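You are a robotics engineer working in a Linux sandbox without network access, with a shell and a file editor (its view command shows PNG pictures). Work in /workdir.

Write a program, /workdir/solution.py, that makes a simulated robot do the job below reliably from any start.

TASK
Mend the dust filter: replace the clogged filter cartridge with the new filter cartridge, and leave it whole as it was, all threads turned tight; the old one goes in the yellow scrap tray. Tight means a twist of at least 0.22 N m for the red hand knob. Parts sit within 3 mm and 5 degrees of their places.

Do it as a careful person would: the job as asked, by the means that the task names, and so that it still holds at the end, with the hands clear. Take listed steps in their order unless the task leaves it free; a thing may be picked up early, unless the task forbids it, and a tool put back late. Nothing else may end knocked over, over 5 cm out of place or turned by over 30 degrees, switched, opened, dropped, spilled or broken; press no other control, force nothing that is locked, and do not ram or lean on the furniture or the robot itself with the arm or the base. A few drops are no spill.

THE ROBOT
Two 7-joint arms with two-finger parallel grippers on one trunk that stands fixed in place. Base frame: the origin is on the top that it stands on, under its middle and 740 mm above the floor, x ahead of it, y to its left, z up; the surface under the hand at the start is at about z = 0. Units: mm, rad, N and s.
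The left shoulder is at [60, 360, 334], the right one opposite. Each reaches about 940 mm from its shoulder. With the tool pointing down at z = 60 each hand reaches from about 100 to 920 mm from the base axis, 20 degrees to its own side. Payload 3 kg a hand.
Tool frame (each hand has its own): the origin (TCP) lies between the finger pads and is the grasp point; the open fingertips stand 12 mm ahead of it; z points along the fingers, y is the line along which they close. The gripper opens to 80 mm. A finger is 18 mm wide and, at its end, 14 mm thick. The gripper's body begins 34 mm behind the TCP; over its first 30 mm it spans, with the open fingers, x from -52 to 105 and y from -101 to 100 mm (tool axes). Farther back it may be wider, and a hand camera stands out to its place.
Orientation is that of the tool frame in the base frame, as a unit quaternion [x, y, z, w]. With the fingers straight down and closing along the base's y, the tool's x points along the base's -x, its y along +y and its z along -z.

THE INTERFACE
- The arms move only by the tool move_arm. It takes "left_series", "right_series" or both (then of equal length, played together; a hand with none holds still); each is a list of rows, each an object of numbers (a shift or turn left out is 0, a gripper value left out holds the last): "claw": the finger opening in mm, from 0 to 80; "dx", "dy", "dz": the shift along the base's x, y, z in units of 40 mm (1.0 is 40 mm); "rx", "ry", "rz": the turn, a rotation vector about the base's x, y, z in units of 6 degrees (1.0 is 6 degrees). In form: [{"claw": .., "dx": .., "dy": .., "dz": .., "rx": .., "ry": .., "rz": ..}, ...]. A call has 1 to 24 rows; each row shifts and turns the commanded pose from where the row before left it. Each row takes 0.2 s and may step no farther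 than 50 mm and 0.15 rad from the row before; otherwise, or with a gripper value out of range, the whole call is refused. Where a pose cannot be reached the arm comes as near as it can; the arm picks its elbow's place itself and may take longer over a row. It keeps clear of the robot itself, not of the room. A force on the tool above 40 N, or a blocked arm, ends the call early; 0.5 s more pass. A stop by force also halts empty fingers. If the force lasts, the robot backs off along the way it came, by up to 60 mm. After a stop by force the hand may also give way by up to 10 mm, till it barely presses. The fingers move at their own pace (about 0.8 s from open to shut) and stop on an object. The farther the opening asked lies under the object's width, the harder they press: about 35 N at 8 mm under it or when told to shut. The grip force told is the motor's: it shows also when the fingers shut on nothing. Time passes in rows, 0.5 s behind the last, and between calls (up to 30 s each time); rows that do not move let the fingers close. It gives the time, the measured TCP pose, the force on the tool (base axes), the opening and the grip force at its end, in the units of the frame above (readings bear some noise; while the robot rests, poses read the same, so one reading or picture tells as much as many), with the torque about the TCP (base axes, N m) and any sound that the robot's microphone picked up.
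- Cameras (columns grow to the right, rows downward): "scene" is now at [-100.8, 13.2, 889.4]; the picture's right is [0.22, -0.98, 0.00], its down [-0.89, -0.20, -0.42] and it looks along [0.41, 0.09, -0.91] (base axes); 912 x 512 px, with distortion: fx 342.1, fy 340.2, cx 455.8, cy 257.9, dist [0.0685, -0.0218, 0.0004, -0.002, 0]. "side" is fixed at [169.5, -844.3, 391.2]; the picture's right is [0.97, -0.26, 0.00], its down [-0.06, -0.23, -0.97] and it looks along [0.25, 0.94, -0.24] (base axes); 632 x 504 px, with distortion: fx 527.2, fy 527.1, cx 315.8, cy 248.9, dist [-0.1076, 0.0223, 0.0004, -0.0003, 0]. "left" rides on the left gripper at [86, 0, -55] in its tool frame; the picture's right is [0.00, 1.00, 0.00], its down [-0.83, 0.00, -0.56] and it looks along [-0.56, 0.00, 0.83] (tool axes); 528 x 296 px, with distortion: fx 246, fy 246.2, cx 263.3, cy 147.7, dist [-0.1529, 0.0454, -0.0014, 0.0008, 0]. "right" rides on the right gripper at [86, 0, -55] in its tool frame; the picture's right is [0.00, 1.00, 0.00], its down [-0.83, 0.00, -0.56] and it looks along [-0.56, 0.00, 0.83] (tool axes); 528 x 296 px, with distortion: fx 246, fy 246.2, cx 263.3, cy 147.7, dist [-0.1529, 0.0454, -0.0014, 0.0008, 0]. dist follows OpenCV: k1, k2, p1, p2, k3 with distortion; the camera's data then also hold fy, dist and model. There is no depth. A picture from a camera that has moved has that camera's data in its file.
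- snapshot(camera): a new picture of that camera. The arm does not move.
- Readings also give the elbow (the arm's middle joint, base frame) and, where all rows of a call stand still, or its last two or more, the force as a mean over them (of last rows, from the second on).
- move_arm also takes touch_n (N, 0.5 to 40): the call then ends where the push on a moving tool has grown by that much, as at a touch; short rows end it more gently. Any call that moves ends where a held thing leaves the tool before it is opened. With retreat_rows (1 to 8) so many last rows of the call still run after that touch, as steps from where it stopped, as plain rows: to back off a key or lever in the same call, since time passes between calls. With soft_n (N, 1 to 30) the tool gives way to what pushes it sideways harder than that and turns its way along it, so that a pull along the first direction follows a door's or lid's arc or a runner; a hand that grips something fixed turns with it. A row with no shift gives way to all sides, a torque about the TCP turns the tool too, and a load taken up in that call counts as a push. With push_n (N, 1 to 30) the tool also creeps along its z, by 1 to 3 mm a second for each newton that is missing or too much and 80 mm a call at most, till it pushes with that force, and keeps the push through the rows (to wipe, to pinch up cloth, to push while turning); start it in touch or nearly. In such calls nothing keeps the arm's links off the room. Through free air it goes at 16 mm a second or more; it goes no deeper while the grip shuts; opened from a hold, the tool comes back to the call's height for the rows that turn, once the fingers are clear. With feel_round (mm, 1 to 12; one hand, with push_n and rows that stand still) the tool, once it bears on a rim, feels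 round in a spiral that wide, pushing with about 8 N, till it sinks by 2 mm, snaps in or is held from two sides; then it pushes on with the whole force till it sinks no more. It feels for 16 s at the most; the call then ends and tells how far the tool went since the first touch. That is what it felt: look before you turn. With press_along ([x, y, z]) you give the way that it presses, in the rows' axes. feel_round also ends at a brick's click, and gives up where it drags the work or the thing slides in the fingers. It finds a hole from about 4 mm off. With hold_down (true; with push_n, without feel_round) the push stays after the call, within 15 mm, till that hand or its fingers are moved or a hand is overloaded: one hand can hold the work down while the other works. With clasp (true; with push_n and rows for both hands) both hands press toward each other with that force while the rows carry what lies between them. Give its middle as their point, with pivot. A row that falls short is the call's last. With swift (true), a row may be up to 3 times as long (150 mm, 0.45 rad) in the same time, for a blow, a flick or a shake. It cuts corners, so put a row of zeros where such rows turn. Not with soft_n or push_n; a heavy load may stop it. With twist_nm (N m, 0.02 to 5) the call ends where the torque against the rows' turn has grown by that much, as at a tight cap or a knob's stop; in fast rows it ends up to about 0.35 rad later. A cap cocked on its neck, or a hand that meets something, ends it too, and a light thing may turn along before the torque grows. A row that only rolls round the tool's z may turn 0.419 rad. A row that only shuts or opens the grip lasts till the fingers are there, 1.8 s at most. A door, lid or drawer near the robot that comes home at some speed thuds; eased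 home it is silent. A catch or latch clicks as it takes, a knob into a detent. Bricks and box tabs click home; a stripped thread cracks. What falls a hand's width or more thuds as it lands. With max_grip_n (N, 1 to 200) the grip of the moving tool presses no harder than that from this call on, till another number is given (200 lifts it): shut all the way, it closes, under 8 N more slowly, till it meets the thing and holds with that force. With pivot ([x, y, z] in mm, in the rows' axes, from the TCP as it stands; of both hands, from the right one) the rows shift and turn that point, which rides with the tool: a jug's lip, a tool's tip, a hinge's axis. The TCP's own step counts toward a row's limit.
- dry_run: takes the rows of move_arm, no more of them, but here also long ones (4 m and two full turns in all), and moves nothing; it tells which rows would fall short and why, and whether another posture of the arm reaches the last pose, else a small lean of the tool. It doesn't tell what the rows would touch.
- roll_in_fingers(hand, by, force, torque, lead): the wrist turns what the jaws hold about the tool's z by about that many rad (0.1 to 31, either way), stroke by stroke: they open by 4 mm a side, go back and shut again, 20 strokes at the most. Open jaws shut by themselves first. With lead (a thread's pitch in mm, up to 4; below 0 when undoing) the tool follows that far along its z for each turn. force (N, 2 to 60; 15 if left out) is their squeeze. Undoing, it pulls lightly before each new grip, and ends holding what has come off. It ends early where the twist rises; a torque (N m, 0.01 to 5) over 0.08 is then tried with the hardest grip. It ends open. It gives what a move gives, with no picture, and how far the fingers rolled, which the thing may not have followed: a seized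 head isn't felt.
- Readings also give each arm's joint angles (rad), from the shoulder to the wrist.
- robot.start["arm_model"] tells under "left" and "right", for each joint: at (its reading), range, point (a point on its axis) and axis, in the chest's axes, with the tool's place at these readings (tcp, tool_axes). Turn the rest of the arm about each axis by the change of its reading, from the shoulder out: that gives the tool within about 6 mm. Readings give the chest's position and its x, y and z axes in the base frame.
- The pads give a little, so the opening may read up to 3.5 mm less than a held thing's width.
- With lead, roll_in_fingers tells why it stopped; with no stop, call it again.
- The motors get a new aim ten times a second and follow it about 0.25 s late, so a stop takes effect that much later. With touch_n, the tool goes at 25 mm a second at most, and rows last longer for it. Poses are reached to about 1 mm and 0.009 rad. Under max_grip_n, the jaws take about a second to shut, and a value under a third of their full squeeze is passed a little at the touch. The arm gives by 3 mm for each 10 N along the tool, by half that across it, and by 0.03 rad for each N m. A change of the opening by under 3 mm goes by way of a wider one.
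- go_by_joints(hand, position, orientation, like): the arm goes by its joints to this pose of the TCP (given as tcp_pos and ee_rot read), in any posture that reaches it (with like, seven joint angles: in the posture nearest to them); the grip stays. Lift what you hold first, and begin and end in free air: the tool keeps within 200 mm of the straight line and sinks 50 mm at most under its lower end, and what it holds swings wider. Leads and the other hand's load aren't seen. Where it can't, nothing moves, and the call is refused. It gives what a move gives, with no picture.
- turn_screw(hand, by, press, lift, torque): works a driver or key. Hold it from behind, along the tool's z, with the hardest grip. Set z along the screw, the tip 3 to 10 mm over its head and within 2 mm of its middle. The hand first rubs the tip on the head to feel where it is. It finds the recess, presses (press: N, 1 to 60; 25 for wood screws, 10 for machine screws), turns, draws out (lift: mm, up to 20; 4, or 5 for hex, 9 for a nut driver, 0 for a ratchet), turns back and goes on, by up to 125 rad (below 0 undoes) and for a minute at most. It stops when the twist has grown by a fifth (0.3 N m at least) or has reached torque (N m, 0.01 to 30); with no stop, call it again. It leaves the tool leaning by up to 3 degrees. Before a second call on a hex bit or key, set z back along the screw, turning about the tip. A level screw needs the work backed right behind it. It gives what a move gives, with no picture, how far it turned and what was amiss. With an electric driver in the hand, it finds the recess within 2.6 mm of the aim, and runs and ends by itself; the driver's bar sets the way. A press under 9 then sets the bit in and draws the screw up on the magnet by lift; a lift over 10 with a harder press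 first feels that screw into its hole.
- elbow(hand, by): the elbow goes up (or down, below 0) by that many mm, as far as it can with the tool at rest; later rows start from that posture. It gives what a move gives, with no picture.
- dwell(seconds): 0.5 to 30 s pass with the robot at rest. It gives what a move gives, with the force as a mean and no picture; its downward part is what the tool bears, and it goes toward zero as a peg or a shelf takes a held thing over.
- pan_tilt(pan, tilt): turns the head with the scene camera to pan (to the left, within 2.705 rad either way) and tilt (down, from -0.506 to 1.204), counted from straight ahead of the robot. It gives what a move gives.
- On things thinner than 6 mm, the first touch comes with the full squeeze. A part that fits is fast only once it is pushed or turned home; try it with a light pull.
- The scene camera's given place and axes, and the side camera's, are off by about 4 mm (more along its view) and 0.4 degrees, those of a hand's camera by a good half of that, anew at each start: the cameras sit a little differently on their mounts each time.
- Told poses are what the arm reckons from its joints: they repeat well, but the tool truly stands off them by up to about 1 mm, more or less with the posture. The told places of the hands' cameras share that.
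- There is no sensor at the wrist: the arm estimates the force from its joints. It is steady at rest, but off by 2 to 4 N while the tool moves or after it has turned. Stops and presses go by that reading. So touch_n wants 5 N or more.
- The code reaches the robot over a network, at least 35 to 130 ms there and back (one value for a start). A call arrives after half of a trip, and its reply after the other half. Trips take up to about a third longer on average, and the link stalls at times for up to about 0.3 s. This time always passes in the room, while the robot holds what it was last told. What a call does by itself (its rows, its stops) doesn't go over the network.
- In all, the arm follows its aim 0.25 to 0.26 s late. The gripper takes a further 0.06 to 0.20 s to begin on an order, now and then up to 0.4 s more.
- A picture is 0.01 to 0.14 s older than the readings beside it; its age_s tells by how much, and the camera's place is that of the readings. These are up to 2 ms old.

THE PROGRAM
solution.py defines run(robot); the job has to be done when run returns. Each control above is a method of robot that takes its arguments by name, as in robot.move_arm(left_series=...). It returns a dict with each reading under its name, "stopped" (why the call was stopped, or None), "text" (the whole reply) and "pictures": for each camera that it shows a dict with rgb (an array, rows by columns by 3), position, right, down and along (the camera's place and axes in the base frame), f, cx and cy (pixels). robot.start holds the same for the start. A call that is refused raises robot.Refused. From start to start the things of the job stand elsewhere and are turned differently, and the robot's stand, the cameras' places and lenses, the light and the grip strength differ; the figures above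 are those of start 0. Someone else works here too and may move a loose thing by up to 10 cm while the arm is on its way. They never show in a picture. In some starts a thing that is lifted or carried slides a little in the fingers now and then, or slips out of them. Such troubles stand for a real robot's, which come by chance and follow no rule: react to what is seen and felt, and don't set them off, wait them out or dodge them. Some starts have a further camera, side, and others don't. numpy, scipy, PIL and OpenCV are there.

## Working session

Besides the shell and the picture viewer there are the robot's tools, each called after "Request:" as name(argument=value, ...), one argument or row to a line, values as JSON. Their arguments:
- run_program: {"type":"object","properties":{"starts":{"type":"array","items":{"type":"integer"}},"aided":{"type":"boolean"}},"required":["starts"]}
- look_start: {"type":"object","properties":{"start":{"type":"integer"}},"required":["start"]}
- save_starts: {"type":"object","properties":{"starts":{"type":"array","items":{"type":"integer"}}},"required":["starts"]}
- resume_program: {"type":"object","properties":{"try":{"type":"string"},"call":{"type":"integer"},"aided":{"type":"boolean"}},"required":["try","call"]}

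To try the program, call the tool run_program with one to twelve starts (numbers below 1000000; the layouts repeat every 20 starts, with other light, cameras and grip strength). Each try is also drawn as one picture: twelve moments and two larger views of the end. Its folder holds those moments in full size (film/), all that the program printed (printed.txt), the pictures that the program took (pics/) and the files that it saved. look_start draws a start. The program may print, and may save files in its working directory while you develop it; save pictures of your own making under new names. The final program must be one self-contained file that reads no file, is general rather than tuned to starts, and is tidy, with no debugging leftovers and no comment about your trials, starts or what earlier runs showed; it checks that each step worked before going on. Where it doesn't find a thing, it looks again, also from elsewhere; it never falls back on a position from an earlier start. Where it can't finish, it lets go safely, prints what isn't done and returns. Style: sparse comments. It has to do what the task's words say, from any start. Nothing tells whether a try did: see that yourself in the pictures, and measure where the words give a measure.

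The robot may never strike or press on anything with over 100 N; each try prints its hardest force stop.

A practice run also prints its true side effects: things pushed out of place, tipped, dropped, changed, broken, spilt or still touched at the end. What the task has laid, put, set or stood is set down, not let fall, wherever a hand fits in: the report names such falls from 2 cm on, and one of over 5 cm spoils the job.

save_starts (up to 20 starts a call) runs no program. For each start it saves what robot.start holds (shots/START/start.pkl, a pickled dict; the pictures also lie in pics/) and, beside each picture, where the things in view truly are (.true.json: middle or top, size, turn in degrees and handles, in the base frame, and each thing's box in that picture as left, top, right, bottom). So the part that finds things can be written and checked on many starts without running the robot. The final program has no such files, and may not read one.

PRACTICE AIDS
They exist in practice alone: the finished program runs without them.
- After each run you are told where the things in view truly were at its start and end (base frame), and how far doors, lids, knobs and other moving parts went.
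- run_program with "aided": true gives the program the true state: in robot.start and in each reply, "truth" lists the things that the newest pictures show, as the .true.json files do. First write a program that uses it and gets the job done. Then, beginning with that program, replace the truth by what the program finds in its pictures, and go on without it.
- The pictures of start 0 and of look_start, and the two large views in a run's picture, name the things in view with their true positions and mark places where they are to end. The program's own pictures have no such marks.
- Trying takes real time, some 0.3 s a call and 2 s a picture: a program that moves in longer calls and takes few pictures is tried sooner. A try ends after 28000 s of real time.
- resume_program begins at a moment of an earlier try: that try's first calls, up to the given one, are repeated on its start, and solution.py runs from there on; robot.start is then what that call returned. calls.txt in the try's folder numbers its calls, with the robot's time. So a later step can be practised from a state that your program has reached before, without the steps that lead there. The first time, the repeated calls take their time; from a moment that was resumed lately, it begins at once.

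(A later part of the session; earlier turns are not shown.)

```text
    pic 40 right tight knob
  truth -137.0 [148.0, 172.0] 0
STEP clear the hands 0 342.8 162.5
    r 344.2 [326.0, 12.0, 300.8, 274.9, 0.2] e [-0.4, -0.3, 0.8, 0.1, 0.1] F [-1.8, -2.0, -2.2] T -0.06 g 79.4 q [-1.0, 0.5, 2.0, 2.4, -0.6, 1.1, -3.4]   ['stops so far: 1, the hardest at 40 N']
    r 349.5 [329.9, -379.6, 399.5, -0.3, 34.0] e [0.0, 0.0, 0.0, 0.0, 0.0] F [-2.5, -2.4, -2.7] T 0.1 g 79.4 q [-0.1, -0.5, 0.0, 2.4, -0.0, 1.9, -0.0] {'swing': [-0.0, 0.0, -0.0, 0.0, 0.0, -0.0, 0.0]}  ['stops so far: 1, the hardest at 40 N']
    r 350.5 [330.1, -380.4, 400.5, 0.4, 34.0] e [0.1, -0.4, 0.5, 0.4, -0.0] F [-2.4, -0.7, -0.6] T 0.26 g 79.4 q [-0.1, -0.5, 0.0, 2.4, -0.0, 1.9, -0.1]   ['stops so far: 1, the hardest at 40 N']
DONE 350.5

start 30: the program ran to its end; ended at 257 s after 170 calls; force stops 0; side effects: none; picture: runs/020_start30/film.png
truly, at the start (base frame, mm): new filter cartridge middle [97.0, -99.0, 38.0], turned 117.0 degrees; filter bowl middle [227.0, -38.0, 94.0], turned -90.0 degrees; red hand knob middle [227.0, -39.0, 160.0], turned -90.0 degrees; clogged filter cartridge middle [227.0, -38.0, 78.0], turned -90.0 degrees; tray top [296.0, 261.0, 4.0], turned -75.0 degrees; leaflet middle [495.0, -80.0, 133.0], turned -89.0 degrees; yellow scrap tray middle [296.0, 261.0, 18.0], turned -75.0 degrees
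truly, at the end (base frame, mm): new filter cartridge middle [227.0, -38.0, 78.0], turned 138.0 degrees; filter bowl middle [227.0, -38.0, 94.0], turned -99.0 degrees; red hand knob middle [134.0, 115.0, 20.0], turned -153.0 degrees; clogged filter cartridge middle [297.0, 261.0, 42.0], turned -155.0 degrees; tray top [296.0, 260.0, 4.0], turned -75.0 degrees; yellow scrap tray middle [296.0, 260.0, 18.0], turned -75.0 degrees; leaflet middle [495.0, -80.0, 133.0], turned -89.0 degrees
3.0] T 0.06 g 79.9 q [1.4, 0.4, 0.1, 2.4, -0.0, 0.3, -0.6]   
    r 238.3 [128.3, 126.3, 15.9, 119.4, -0.3] e [0.3, -0.9, -0.1, -0.6, -0.3] F [-1.0, 0.0, 0.9] T 0.17 g 79.9 q [1.4, 0.5, 0.1, 2.4, -0.1, 0.3, -0.6] {'touch_n': 10}  
    r 239.1 [128.3, 127.4, 16.2, 119.4, -0.3] e [0.5, -0.3, 0.1, -0.6, -0.3] F [-0.8, -0.6, 0.3] T 0.03 g 79.9 q [1.4, 0.5, 0.1, 2.4, -0.1, 0.3, -0.6]   
    r 240.7 [128.4, 127.0, 16.2, 119.4, -0.3] e [0.6, -0.7, 0.1, -0.6, -0.3] F [-0.7, -0.6, 0.3] T -0.04 g 41.7 q [1.4, 0.5, 0.1, 2.4, -0.1, 0.3, -0.6]   
    pic 30 right gripped knob
    r 242.9 [128.2, 126.7, 133.4, 119.4, -0.6] e [0.4, -1.0, -61.6, -0.6, -0.6] F [-0.2, -1.5, -1.4] T -0.2 g 0.0 q [1.3, 0.2, 0.1, 2.4, -0.0, 0.5, -0.6]  stopped in row 8 (right hand): the held thing left the tool; 
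RETRY the part slipped out of the fingers
SLIP knob [128.0, 127.0, 133.0, 119.0, -1.0]
    pic 31 right slipped knob
    r 244.6 [128.2, 126.5, 132.6, 119.4, -0.6] e [0.0, -0.2, -0.8, 0.0, 0.0] F [-0.6, -1.2, -1.0] T -0.16 g 79.7 q [1.3, 0.2, 0.1, 2.4, -0.0, 0.5, -0.6]   
    r 245.9 [127.9, 126.3, 298.8, 119.4, -0.6] e [-0.3, -0.4, -1.2, 0.0, 0.0] F [-1.5, -0.1, -0.4] T -0.01 g 79.7 q [1.3, -0.1, 0.2, 2.3, 0.0, 1.0, -0.7]   
    r 248.2 [329.7, -200.6, 400.2, 0.0, 33.9] e [0.0, 0.0, 0.0, 0.0, 0.0] F [-1.3, 1.9, 6.1] T -0.24 g 79.7 q [0.4, -0.4, 0.0, 2.3, 0.2, 1.8, 0.4] {'swing': [-0.0, -0.0, 0.0, 0.0, 0.0, -0.0, -0.0]}  
    r 249.2 [330.4, -199.0, 400.0, -0.3, 33.9] e [0.4, 1.0, 0.0, -0.3, -0.1] F [-2.6, 0.8, 7.1] T -0.16 g 79.7 q [0.4, -0.4, 0.0, 2.3, 0.2, 1.8, 0.4]   
    pic 32 right slipped knob
    pic 33 scene slipped knob
LANDED {'name': 'red hand knob', 'centre': [134.0, 115.0, 20.0], 'yaw': -153.0, 'tilt': 90, 'foot_top_z': [-7.0, 46.0]}
    r 251.9 [134.0, 114.7, 299.7, -58.9, 33.8] e [0.0, 0.0, 0.0, 0.0, 0.0] F [-2.5, -0.1, 11.3] T -0.48 g 79.7 q [1.3, -0.3, 0.0, 2.6, 0.8, 0.5, 1.7] {'swing': [-0.0, 0.0, 0.0, 0.0, 0.0, 0.0, -0.0]}  
    r 253.4 [134.3, 115.2, 170.1, -58.9, 34.0] e [0.3, 0.2, 0.1, -0.1, -0.0] F [-5.0, 0.0, 12.8] T -0.47 g 79.7 q [1.4, 0.0, 0.0, 2.6, 1.4, 0.4, 1.2]   
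    pic 34 right slipped knob
    r 255.1 [133.8, 114.5, 170.5, -28.9, 34.3] e [-0.2, -0.5, 0.5, -0.0, 0.3] F [-3.8, 1.0, 9.4] T -0.49 g 79.7 q [1.3, 0.1, -0.0, 2.5, 1.0, 0.7, 1.0]   
    pic 35 right slipped knob
    r 256.5 [134.2, 114.6, 170.6, -8.8, 34.2] e [0.2, -0.4, 0.6, 0.0, 0.2] F [-3.1, -0.2, 6.9] T -0.35 g 79.7 q [1.3, 0.1, -0.0, 2.4, 0.8, 0.9, 0.8]   
    pic 36 right slipped knob

start 31: the program ran to its end; ended at 204 s after 120 calls; force stops 0; side effects: none; picture: runs/020_start31/film.png
truly, at the start (base frame, mm): new filter cartridge middle [257.0, -353.0, 38.0], turned -157.0 degrees; filter bowl middle [327.0, -38.0, 94.0], turned -90.0 degrees; red hand knob middle [327.0, -39.0, 160.0], turned -90.0 degrees; clogged filter cartridge middle [327.0, -38.0, 78.0], turned -90.0 degrees; tray top [362.0, 263.0, 4.0], turned -121.0 degrees; leaflet middle [600.0, 9.0, 133.0], turned -91.0 degrees; yellow scrap tray middle [362.0, 263.0, 18.0], turned -121.0 degrees
truly, at the end (base frame, mm): new filter cartridge middle [327.0, -38.0, 78.0], turned -148.0 degrees; filter bowl middle [146.0, -119.0, 54.0], turned -84.0 degrees; red hand knob middle [207.0, 62.0, 12.0], turned 75.0 degrees; clogged filter cartridge middle [362.0, 263.0, 42.0], turned -122.0 degrees; tray top [362.0, 263.0, 4.0], turned -121.0 degrees; yellow scrap tray middle [362.0, 263.0, 18.0], turned -121.0 degrees; leaflet middle [600.0, 9.0, 133.0], turned -91.0 degrees
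9.9, 55.0] e [-0.5, -0.4, 0.4, -0.4, -0.0] F [0.2, 1.0, 0.4] T -0.09 g 54.5 q [0.4, 0.3, 0.3, 2.0, 0.3, 1.8, 0.3]   
    pic 18 right held new cartridge
    r 189.4 [327.5, -38.3, 103.7, 19.9, 55.1] e [0.4, -0.7, 9.7, -0.4, 0.1] F [1.9, -1.5, 1.8] T 0.01 g 54.3 q [0.5, 0.6, 0.3, 2.0, 0.2, 1.5, 0.3] {'touch_n': 8} stopped in row 4 (right hand): the force on the tool changed 
  seat new cartridge True -0.29999999999999716
    r 190.6 [327.5, -38.3, 103.6, 19.9, 55.1] e [0.0, 0.0, -0.1, 0.0, 0.0] F [1.5, -1.8, 0.7] T -0.06 g 79.9 q [0.5, 0.6, 0.3, 2.0, 0.2, 1.5, 0.3]   
    r 191.7 [326.8, -38.3, 148.0, 20.0, 55.0] e [-0.7, 0.0, -0.7, 0.0, -0.1] F [0.7, -1.7, -0.9] T -0.1 g 79.9 q [0.4, 0.5, 0.3, 2.0, 0.2, 1.6, 0.3]   
    pic 19 right released new cartridge
STEP put the bowl back 0 191.7 165.8
  plan bowl 3.93 ('right', [167.0, -57.0, 108.0, 70.0, 30.0], [327.0, -38.0, 148.0, 70.0, 30.0])
    r 193.3 [326.6, -38.3, 300.0, 19.8, 54.8] e [-0.9, 0.0, 0.0, -0.1, -0.4] F [-0.6, -1.1, -0.5] T 0.01 g 79.9 q [0.4, 0.2, 0.3, 1.9, 0.3, 1.9, 0.4]   
    r 195.3 [171.1, -45.7, 299.8, 70.4, 30.1] e [0.0, 0.0, 0.0, 0.0, 0.0] F [0.0, 0.5, 0.6] T -0.11 g 79.9 q [1.2, -0.3, 0.0, 2.4, 0.0, 1.5, -0.0] {'swing': [-0.0, -0.0, 0.0, 0.0, 0.0, -0.0, -0.0]}  
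    r 196.9 [171.8, -44.4, 179.9, 70.4, 30.3] e [0.2, 0.8, 0.2, -0.1, 0.3] F [-0.4, 0.9, 0.0] T 0.05 g 79.9 q [1.2, -0.1, 0.1, 2.5, 0.0, 1.2, 0.0]   
    pic 20 right approach bowl
  truth {'name': 'filter bowl', 'centre': [167.0, -57.0, 54.0], 'yaw': -80.0, 'tilt': 0, 'foot_top_z': [0.0, 108.0]}
    r 198.1 [167.6, -56.7, 138.3, 70.2, 30.3] e [0.6, 0.3, 0.3, -0.2, 0.3] F [-0.8, -0.1, -0.8] T 0.01 g 79.9 q [1.2, 0.0, 0.1, 2.6, 0.0, 1.1, 0.0]   
    r 199.9 [167.6, -56.8, 108.9, 70.4, 30.1] e [0.6, 0.2, 0.9, -0.1, 0.1] F [-0.7, 0.5, 0.9] T 0.1 g 79.9 q [1.2, 0.1, 0.1, 2.6, -0.0, 1.0, 0.0] {'touch_n': 10}  
    r 200.7 [167.4, -56.6, 107.4, 70.4, 30.1] e [0.7, 0.5, -0.1, -0.1, 0.1] F [-1.3, 0.4, 0.9] T 0.2 g 79.9 q [1.2, 0.1, 0.1, 2.6, -0.0, 1.0, 0.0]   
    r 201.5 [167.4, -56.6, 107.6, 70.4, 30.1] e [0.9, 0.7, -0.2, -0.1, 0.1] F [-0.9, 0.6, 0.8] T 0.18 g 79.9 q [1.2, 0.1, 0.1, 2.6, -0.0, 1.0, 0.0]   
    r 202.2 [167.0, -57.4, 108.9, 70.4, 30.1] e [0.7, 0.1, 0.9, -0.1, 0.1] F [-0.9, 1.3, 0.4] T 0.19 g 79.9 q [1.2, 0.1, 0.1, 2.6, -0.0, 1.0, 0.0]   
    r 203.6 [167.0, -57.4, 108.8, 70.4, 30.1] e [0.7, 0.1, 0.8, -0.1, 0.1] F [-0.8, 1.2, 0.6] T 0.15 g 0.0 q [1.2, 0.1, 0.1, 2.6, -0.0, 1.0, 0.0]   
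RETRY the fingers missed the bowl

start 33: the program ran to its end; ended at 365 s after 238 calls; force stops 0; side effects: none; picture: runs/020_start33/film.png
truly, at the start (base frame, mm): new filter cartridge middle [265.0, -215.0, 38.0], turned 87.0 degrees; filter bowl middle [327.0, -88.0, 94.0], turned -90.0 degrees; red hand knob middle [327.0, -89.0, 160.0], turned -90.0 degrees; clogged filter cartridge middle [327.0, -88.0, 78.0], turned -90.0 degrees; leaflet middle [614.0, -76.0, 133.0], turned -89.0 degrees
truly, at the end (base frame, mm): new filter cartridge middle [327.0, -88.0, 78.0], turned 79.0 degrees; filter bowl middle [326.0, -88.0, 94.0], turned -81.0 degrees; red hand knob middle [326.0, -88.0, 160.0], turned -155.0 degrees; clogged filter cartridge middle [233.0, 179.0, 42.0], turned -97.0 degrees; tray top [232.0, 179.0, 4.0], turned -83.0 degrees
.0, 181.4, -0.1] e [-0.1, 0.5, -2.1, 0.9, -0.1] F [0.3, -0.5, -0.1] T 0.02 g 62.1 q [1.0, -0.2, -0.2, 2.8, -0.1, 0.5, -2.3]   
    pic 50 right stroke knob
  truth -111.0 [148.0, 172.0] 0
    r 345.6 [326.9, -87.9, 161.8, 181.1, -0.1] e [-0.1, 0.1, -2.3, 0.6, -0.1] F [0.8, 0.1, -0.8] T 0.03 g 41.9 q [1.0, -0.2, -0.2, 2.8, -0.1, 0.5, -2.3] {'max_grip_n': 15}  
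    r 347.8 [327.7, -88.3, 162.4, 1.1, 0.1] e [0.7, -0.3, -1.6, 0.6, 0.1] F [3.3, -3.3, -2.1] T 0.11 g 41.9 q [0.7, -0.2, 0.1, 2.8, 0.0, 0.5, 0.7]   
    r 348.9 [326.9, -87.8, 162.6, 1.0, 0.1] e [-0.1, 0.2, -1.4, 0.5, 0.1] F [1.9, -1.1, -1.0] T 0.02 g 61.8 q [0.7, -0.2, 0.1, 2.8, 0.0, 0.5, 0.7]   
  stroke 12 0.11 0.02
    r 351.1 [326.8, -88.0, 162.3, 181.5, 0.1] e [-0.2, 0.0, -1.7, 1.0, 0.1] F [1.3, -0.1, -1.3] T 0.06 g 61.8 q [1.0, -0.2, -0.2, 2.8, -0.1, 0.5, -2.3]   
    pic 51 right stroke knob
  truth -147.0 [148.0, 172.0] 0
    r 351.9 [327.2, -88.3, 162.1, 194.8, 0.1] e [0.2, -0.3, -1.9, 0.8, 0.1] F [-0.9, 2.1, -0.5] T -0.09 g 61.8 q [1.0, -0.2, -0.2, 2.8, -0.1, 0.5, -2.6]   
    r 353.6 [327.4, -89.3, 161.9, 194.4, 0.0] e [0.4, -1.3, -2.1, 0.3, 0.0] F [2.1, -5.4, 0.3] T 0.28 g 39.4 q [1.0, -0.2, -0.2, 2.8, -0.1, 0.5, -2.6] {'max_grip_n': 200}  
    r 354.7 [327.2, -89.3, 161.9, 191.7, 0.0] e [0.2, -1.3, -2.1, 1.7, 0.0] F [2.7, -3.7, 0.6] T 0.46 g 39.4 q [1.0, -0.2, -0.2, 2.8, -0.1, 0.5, -2.5]   
    r 355.9 [327.0, -89.3, 161.9, 187.8, -0.1] e [0.0, -1.3, -2.1, 1.8, -0.1] F [2.7, -5.2, 2.4] T 0.72 g 39.7 q [1.0, -0.2, -0.2, 2.8, -0.1, 0.5, -2.4]   
    r 357.0 [326.5, -89.3, 161.9, 184.2, -0.1] e [-0.5, -1.3, -2.1, 2.2, -0.1] F [2.7, -5.7, 1.5] T 0.98 g 39.7 q [1.0, -0.2, -0.2, 2.8, -0.1, 0.5, -2.4]   
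    r 358.6 [326.4, -89.4, 161.8, 184.1, -0.1] e [-0.6, -1.4, -2.2, 2.1, -0.1] F [-0.1, -0.7, 0.7] T 0.0 g 79.7 q [1.0, -0.2, -0.2, 2.8, -0.1, 0.5, -2.4]   
  final twist 0.98
    pic 52 right tight knob
  truth -155.0 [148.0, 172.0] 0
STEP clear the hands 0 358.6 153.9
    r 360.0 [326.9, -88.2, 297.8, 182.5, -0.1] e [-0.1, -0.2, -2.2, 0.5, -0.1] F [-0.6, 0.0, -0.2] T -0.08 g 79.7 q [1.0, -0.5, -0.2, 2.6, -0.1, 1.0, -2.3]   
    r 363.8 [329.8, -380.1, 399.9, 0.1, 34.1] e [0.0, 0.0, 0.0, 0.0, 0.0] F [-0.8, -1.6, -1.6] T -0.13 g 79.7 q [-0.0, -0.5, -0.0, 2.4, -0.0, 1.9, -0.0] {'swing': [0.0, 0.0, -0.0, 0.0, -0.0, -0.0, 0.0]}  
    r 364.8 [329.8, -379.9, 399.9, 0.2, 34.1] e [-0.2, 0.1, -0.1, 0.2, 0.1] F [-1.4, -1.6, -2.0] T -0.16 g 79.7 q [-0.0, -0.5, -0.0, 2.4, -0.0, 1.9, -0.0]   
DONE 364.8

start 34: the program ran to its end; ended at 348 s after 212 calls; force stops 0; side effects: none; picture: runs/020_start34/film.png
truly, at the start (base frame, mm): new filter cartridge middle [129.0, -172.0, 38.0], turned -140.0 degrees; filter bowl middle [277.0, -88.0, 94.0], turned -90.0 degrees; red hand knob middle [277.0, -89.0, 160.0], turned -90.0 degrees; clogged filter cartridge middle [277.0, -88.0, 78.0], turned -90.0 degrees; tray top [134.0, 102.0, 4.0], turned -86.0 degrees; leaflet middle [549.0, -112.0, 133.0], turned -89.0 degrees
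truly, at the end (base frame, mm): new filter cartridge middle [277.0, -88.0, 78.0], turned -139.0 degrees; filter bowl middle [277.0, -88.0, 94.0], turned -99.0 degrees; red hand knob middle [276.0, -89.0, 160.0], turned -140.0 degrees; clogged filter cartridge middle [134.0, 103.0, 42.0], turned -100.0 degrees; tray top [134.0, 102.0, 4.0], turned -86.0 degrees
.8, -0.1, -0.1] F [-3.0, -0.6, 0.2] T -0.46 g 41.8 q [0.5, -0.3, 0.5, 2.9, 0.3, 0.5, 0.6]   
    r 326.1 [277.4, -87.5, 162.3, 6.2, -0.1] e [0.4, 0.5, -1.8, -0.2, -0.1] F [-0.4, -3.4, -0.4] T -0.5 g 61.8 q [0.5, -0.3, 0.5, 2.9, 0.3, 0.5, 0.6]   
  stroke 11 -0.46 -0.5
    r 328.3 [278.1, -88.3, 161.9, 187.2, -0.0] e [1.1, -0.3, -2.2, 0.8, -0.0] F [-0.7, -0.1, 1.2] T 0.06 g 61.8 q [0.9, -0.3, -0.1, 2.9, -0.0, 0.5, -2.3]   
    pic 38 right stroke knob
  truth -107.0 [148.0, 172.0] 0
    r 330.4 [277.8, -87.6, 161.7, 186.5, -0.0] e [0.8, 0.4, -2.4, 0.1, -0.0] F [-3.3, 2.9, 0.4] T -0.04 g 41.8 q [0.9, -0.3, -0.1, 2.9, -0.0, 0.5, -2.3] {'max_grip_n': 15}  
    r 333.1 [277.5, -87.9, 161.3, 6.3, -0.2] e [0.5, 0.1, -2.7, -0.1, -0.2] F [-1.9, -2.0, 1.0] T -0.68 g 42.0 q [0.5, -0.3, 0.5, 2.9, 0.3, 0.5, 0.6]   
    r 334.0 [278.1, -88.3, 161.8, 6.3, -0.2] e [1.1, -0.3, -2.2, -0.1, -0.2] F [-2.8, -2.5, -1.3] T -0.67 g 62.1 q [0.5, -0.3, 0.5, 2.9, 0.3, 0.5, 0.6]   
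  stroke 12 -0.68 -0.67
    r 336.2 [277.8, -88.0, 161.8, 186.8, 0.1] e [0.8, -0.0, -2.2, 0.4, 0.1] F [0.3, -2.3, 0.1] T 0.03 g 62.1 q [0.9, -0.3, -0.1, 2.9, -0.0, 0.5, -2.3]   
    pic 39 right stroke knob
  truth -138.0 [148.0, 172.0] 0
    r 337.1 [277.9, -88.1, 161.8, 204.1, 0.1] e [0.9, -0.1, -2.2, 0.5, 0.1] F [-1.1, -1.5, -1.0] T -0.03 g 62.1 q [1.0, -0.3, -0.1, 2.9, -0.1, 0.5, -2.6]   
    r 338.8 [278.3, -88.8, 161.6, 203.8, -0.0] e [1.3, -0.8, -2.4, 0.1, -0.0] F [0.8, -3.4, 2.2] T -0.27 g 39.4 q [1.0, -0.3, -0.1, 2.9, -0.1, 0.5, -2.6] {'max_grip_n': 200}  
    r 340.0 [278.1, -88.9, 161.6, 201.0, 0.0] e [1.1, -0.9, -2.4, 1.3, 0.0] F [3.8, -5.8, 0.3] T 0.75 g 39.4 q [1.0, -0.3, -0.1, 2.9, -0.1, 0.5, -2.6]   
    r 341.6 [278.1, -88.9, 161.6, 201.0, 0.0] e [1.1, -0.9, -2.4, 1.3, 0.0] F [0.2, -2.0, 0.1] T -0.11 g 79.5 q [1.0, -0.3, -0.1, 2.9, -0.0, 0.5, -2.6]   
  final twist 0.86
    pic 40 right tight knob
  truth -140.0 [148.0, 172.0] 0
STEP clear the hands 0 341.6 162.6
    r 343.1 [277.4, -88.5, 298.0, 199.5, 0.1] e [0.4, -0.5, -2.0, -0.2, 0.1] F [-1.0, -2.1, -1.6] T -0.06 g 79.5 q [1.0, -0.6, -0.1, 2.7, -0.1, 1.0, -2.5]   
    r 347.2 [330.4, -380.5, 399.9, -0.1, 33.7] e [0.0, 0.0, 0.0, 0.0, 0.0] F [-1.3, -3.2, -1.0] T -0.83 g 79.5 q [-0.0, -0.5, -0.0, 2.4, -0.0, 1.9, -0.0] {'swing': [0.0, -0.0, -0.0, 0.0, -0.0, -0.0, 0.0]}  
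    r 348.2 [329.7, -379.4, 399.9, -0.2, 34.1] e [-0.3, 0.6, -0.1, -0.2, 0.1] F [-0.6, -3.8, -1.6] T -0.79 g 79.5 q [-0.0, -0.5, -0.0, 2.4, -0.0, 1.9, -0.0]   
DONE 348.2

start 38: the program ran to its end; ended at 199 s after 115 calls; force stops 0; side effects: none; picture: runs/020_start38/film.png
truly, at the start (base frame, mm): new filter cartridge middle [230.0, -248.0, 38.0], turned -138.0 degrees; filter bowl middle [227.0, -38.0, 94.0], turned -90.0 degrees; red hand knob middle [227.0, -39.0, 160.0], turned -90.0 degrees; clogged filter cartridge middle [227.0, -38.0, 78.0], turned -90.0 degrees; tray top [267.0, 237.0, 4.0], turned -73.0 degrees; leaflet middle [503.0, -57.0, 133.0], turned -87.0 degrees; yellow scrap tray middle [267.0, 237.0, 18.0], turned -73.0 degrees
truly, at the end (base frame, mm): new filter cartridge middle [228.0, -38.0, 78.0], turned -138.0 degrees; filter bowl middle [36.0, -121.0, 54.0], turned -108.0 degrees; red hand knob middle [127.0, 102.0, 12.0], turned 169.0 degrees; clogged filter cartridge middle [267.0, 237.0, 42.0], turned -93.0 degrees; tray top [267.0, 237.0, 4.0], turned -73.0 degrees; yellow scrap tray middle [267.0, 237.0, 18.0], turned -73.0 degrees; leaflet middle [503.0, -57.0, 133.0], turned -87.0 degrees
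w cartridge
    r 184.0 [226.7, -38.0, 103.8, 32.3, 54.7] e [-0.3, 0.0, 9.8, -0.3, -0.3] F [-0.4, 0.5, 2.1] T 0.17 g 54.6 q [0.7, 0.4, 0.2, 2.2, 0.2, 1.4, 0.2] {'touch_n': 8} stopped in row 4 (right hand): the force on the tool changed 
  seat new cartridge True -0.20000000000000284
    r 185.0 [227.7, -37.7, 103.8, 32.3, 54.7] e [1.0, 0.3, 0.0, 0.0, 0.0] F [-0.3, 1.0, 0.5] T 0.24 g 79.5 q [0.7, 0.4, 0.2, 2.2, 0.2, 1.4, 0.2]   
    r 186.2 [227.5, -38.4, 149.2, 32.4, 54.3] e [0.8, -0.4, 0.4, 0.1, -0.3] F [0.2, 0.9, 0.5] T 0.02 g 79.5 q [0.7, 0.3, 0.2, 2.2, 0.2, 1.5, 0.3]   
    pic 19 right released new cartridge
STEP put the bowl back 0 186.2 162.5
  plan bowl 2.61 ('right', [106.0, -98.0, 108.0, 50.0, 30.0], [227.0, -38.0, 148.0, 53.0, 30.0])
    r 187.7 [227.5, -38.2, 300.4, 32.4, 54.1] e [0.8, -0.2, 0.4, 0.0, -0.6] F [1.3, 1.4, -0.1] T 0.05 g 79.5 q [0.7, 0.1, 0.2, 2.1, 0.3, 1.9, 0.3]   
    r 189.4 [114.7, -88.7, 299.8, 50.1, 30.1] e [0.0, 0.0, 0.0, 0.0, 0.0] F [0.9, 0.3, 0.0] T 0.2 g 79.5 q [1.2, -0.5, 0.0, 2.6, 0.2, 1.5, 0.3] {'swing': [-0.0, 0.0, 0.0, -0.0, 0.0, 0.0, -0.0]}  
    r 191.0 [113.8, -88.7, 179.9, 50.1, 30.0] e [-0.5, -0.2, 0.2, 0.1, -0.0] F [1.1, -0.5, 1.4] T 0.14 g 79.5 q [1.2, -0.3, 0.1, 2.8, 0.2, 1.1, 0.2]   
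    pic 20 right approach bowl
  truth {'name': 'filter bowl', 'centre': [106.0, -98.0, 54.0], 'yaw': -103.0, 'tilt': 0, 'foot_top_z': [0.0, 108.0]}
    r 192.4 [105.6, -97.9, 138.0, 50.1, 30.0] e [-0.4, 0.1, 0.0, 0.1, -0.0] F [0.4, -1.0, 0.6] T 0.28 g 79.5 q [1.2, -0.2, 0.1, 2.8, 0.3, 1.0, 0.2]   
    r 194.2 [105.4, -97.9, 108.2, 50.1, 29.9] e [-0.6, 0.1, 0.2, 0.1, -0.1] F [0.7, 0.6, 0.0] T 0.22 g 79.5 q [1.2, -0.1, 0.1, 2.8, 0.3, 0.9, 0.2] {'touch_n': 10}  
    r 194.9 [105.4, -97.9, 108.3, 50.1, 29.9] e [-0.9, 0.1, 0.4, 0.1, -0.1] F [0.7, 0.6, -0.2] T 0.19 g 79.5 q [1.2, -0.1, 0.1, 2.8, 0.3, 0.9, 0.2]   
    r 195.7 [106.4, -97.7, 108.2, 50.1, 29.9] e [-0.2, 0.4, 0.5, 0.1, -0.1] F [1.3, 1.0, 0.0] T 0.15 g 79.5 q [1.2, -0.1, 0.1, 2.8, 0.3, 0.9, 0.2]   
    r 196.5 [106.4, -97.7, 108.1, 50.1, 29.9] e [0.0, 0.5, 0.4, 0.1, -0.1] F [1.8, 0.8, 0.2] T 0.11 g 79.5 q [1.2, -0.1, 0.1, 2.8, 0.3, 0.9, 0.2]   
    r 197.3 [105.6, -97.8, 108.1, 50.1, 29.9] e [-0.6, 0.6, 0.5, 0.1, -0.1] F [1.6, 1.0, 0.6] T 0.09 g 79.5 q [1.2, -0.1, 0.1, 2.8, 0.3, 0.9, 0.2]   
    r 198.9 [105.7, -97.8, 108.1, 50.1, 29.9] e [-0.5, 0.6, 0.5, 0.1, -0.1] F [1.5, 1.0, 0.8] T 0.1 g 0.0 q [1.2, -0.1, 0.1, 2.8, 0.3, 0.9, 0.2]   
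RETRY the fingers missed the bowl
```

```bash
cd /workdir; for d in runs/020*; do echo $d; grep -hE "^(RETRY|SLIP|LANDED|DONE|  seat|  knob t|  pull|  final|  strokes|Trace|solution.Fail)|refused" $d/printed.txt | cut -c1-150 | sed -E 's/(\.[0-9]{2})[0-9]+/\1/g' | tr '\n' ';'; echo; done
```

```text
runs/020_start20
  strokes 12;  seat new cartridge True 0.40;  seat bowl True 0.69;  knob touch [ 3.27e+02  1.12e+01  1.71e+02  1.89e+02;  pull 0.0;  final twist 0.99;DONE 352.1;
runs/020_start22
  strokes 12;RETRY the part slipped out of the fingers;SLIP new cartridge [199.0, -266.0, 177.0, 34.0, 54.0];LANDED {'name': 'new filter cartridge', 'centre': [198.0, -260.0, 38.0], 'yaw': 45.0, 'tilt': 0, 'foot_top_z': [0.0, 75.0]};  seat new cartridge True -0.29;  seat bowl True 0.5;  knob touch [ 2.27e+02 -3.78e+01  1.77e+02  1.97e+02;  pull 6.09;  final twist 0.61;DONE 375.1;
runs/020_start24
  strokes 12;  seat new cartridge True -0.09;  seat bowl True -0.69;  knob touch [276.7         12.4        171.5        194.59  -0.32];  pull 0.0;  final twist 0.80;DONE 344.6;
runs/020_start25
  strokes 12;RETRY the part slipped out of the fingers;SLIP bowl [284.0, -81.0, 287.0, 45.0, 30.0];LANDED {'name': 'filter bowl', 'centre': [327.0, -88.0, 94.0], 'yaw': -92.0, 'tilt': 0, 'foot_top_z': [40.0, 148.0]};  seat new cartridge True -0.29;  seat bowl True -0.09;  knob touch [ 3.27e+02 -8.77e+01  1.71e+02  1.80e+02;  pull 0.0;  final twist 0.71;DONE 360.9;
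runs/020_start27
  strokes 12;  seat new cartridge True -0.29;  seat bowl True 0.0;  knob touch [ 3.26e+02 -8.83e+01  1.77e+02  1.80e+02;  pull 6.0;  final twist 0.70;DONE 353.5;
runs/020_start28
  strokes 12;  seat new cartridge True -0.20;RETRY the part slipped out of the fingers;SLIP bowl [322.0, 115.0, 287.0, -10.0, 30.0];LANDED {'name': 'filter bowl', 'centre': [231.0, 157.0, 54.0], 'yaw': -86.0, 'tilt': 0, 'foot_top_z': [0.0, 108.0]};  seat bowl True 0.0;  knob touch [3.26e+02 1.11e+02 1.71e+02 1.95e+02;  pull 0.0;  final twist 0.57;DONE 388.2;
runs/020_start29
  strokes 12;  seat new cartridge True -0.29;  seat bowl True 0.40;  knob touch [ 3.26e+02  1.22e+01  1.71e+02  1.89e+02;  pull 0.0;  final twist 1.05;DONE 350.5;
runs/020_start30
  strokes 12;  seat new cartridge True -0.5;RETRY the part slipped out of the fingers;SLIP bowl [126.0, 42.0, 207.0, 61.0, 30.0];LANDED {'name': 'filter bowl', 'centre': [123.0, 42.0, 54.0], 'yaw': -100.0, 'tilt': 0, 'foot_top_z': [0.0, 108.0]};  seat bowl True -0.19;RETRY the part slipped out of the fingers;SLIP knob [128.0, 127.0, 133.0, 119.0, -1.0];LANDED {'name': 'red hand knob', 'centre': [134.0, 115.0, 20.0], 'yaw': -153.0, 'tilt': 90, 'foot_top_z': [-7.0, 46.0]};
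runs/020_start31
  strokes 12;  seat new cartridge True -0.29;RETRY the fingers missed the bowl;
runs/020_start33
  strokes 12;RETRY the part slipped out of the fingers;SLIP bowl [168.0, -88.0, 287.0, 59.0, 30.0];LANDED {'name': 'filter bowl', 'centre': [201.0, -78.0, 54.0], 'yaw': -79.0, 'tilt': 0, 'foot_top_z': [0.0, 108.0]};RETRY the part slipped out of the fingers;SLIP new cartridge [265.0, -215.0, 164.0, -25.0, 55.0];LANDED {'name': 'new filter cartridge', 'centre': [264.0, -215.0, 38.0], 'yaw': 79.0, 'tilt': 0, 'foot_top_z': [0.0, 75.0]};  seat new cartridge True -0.79;RETRY the part slipped out of the fingers;SLIP bowl [201.0, -78.0, 203.0, 93.0, 29.0];LANDED {'name': 'filter bowl', 'centre': [197.0, -79.0, 54.0], 'yaw': -73.0, 'tilt': 0, 'foot_top_z': [0.0, 108.0]};  seat bowl True 0.19;  knob touch [ 3.27e+02 -8.81e+01  1.71e+02  1.80e+02;  pull 0.0;  final twist 0.98;DONE 364.8;
runs/020_start34
  strokes 12;  seat new cartridge True -0.59;  seat bowl True -0.09;  knob touch [ 2.76e+02 -8.79e+01  1.71e+02  1.86e+02;  pull 0.0;  final twist 0.86;DONE 348.2;
runs/020_start38
  strokes 12;  seat new cartridge True -0.20;RETRY the fingers missed the bowl;
```

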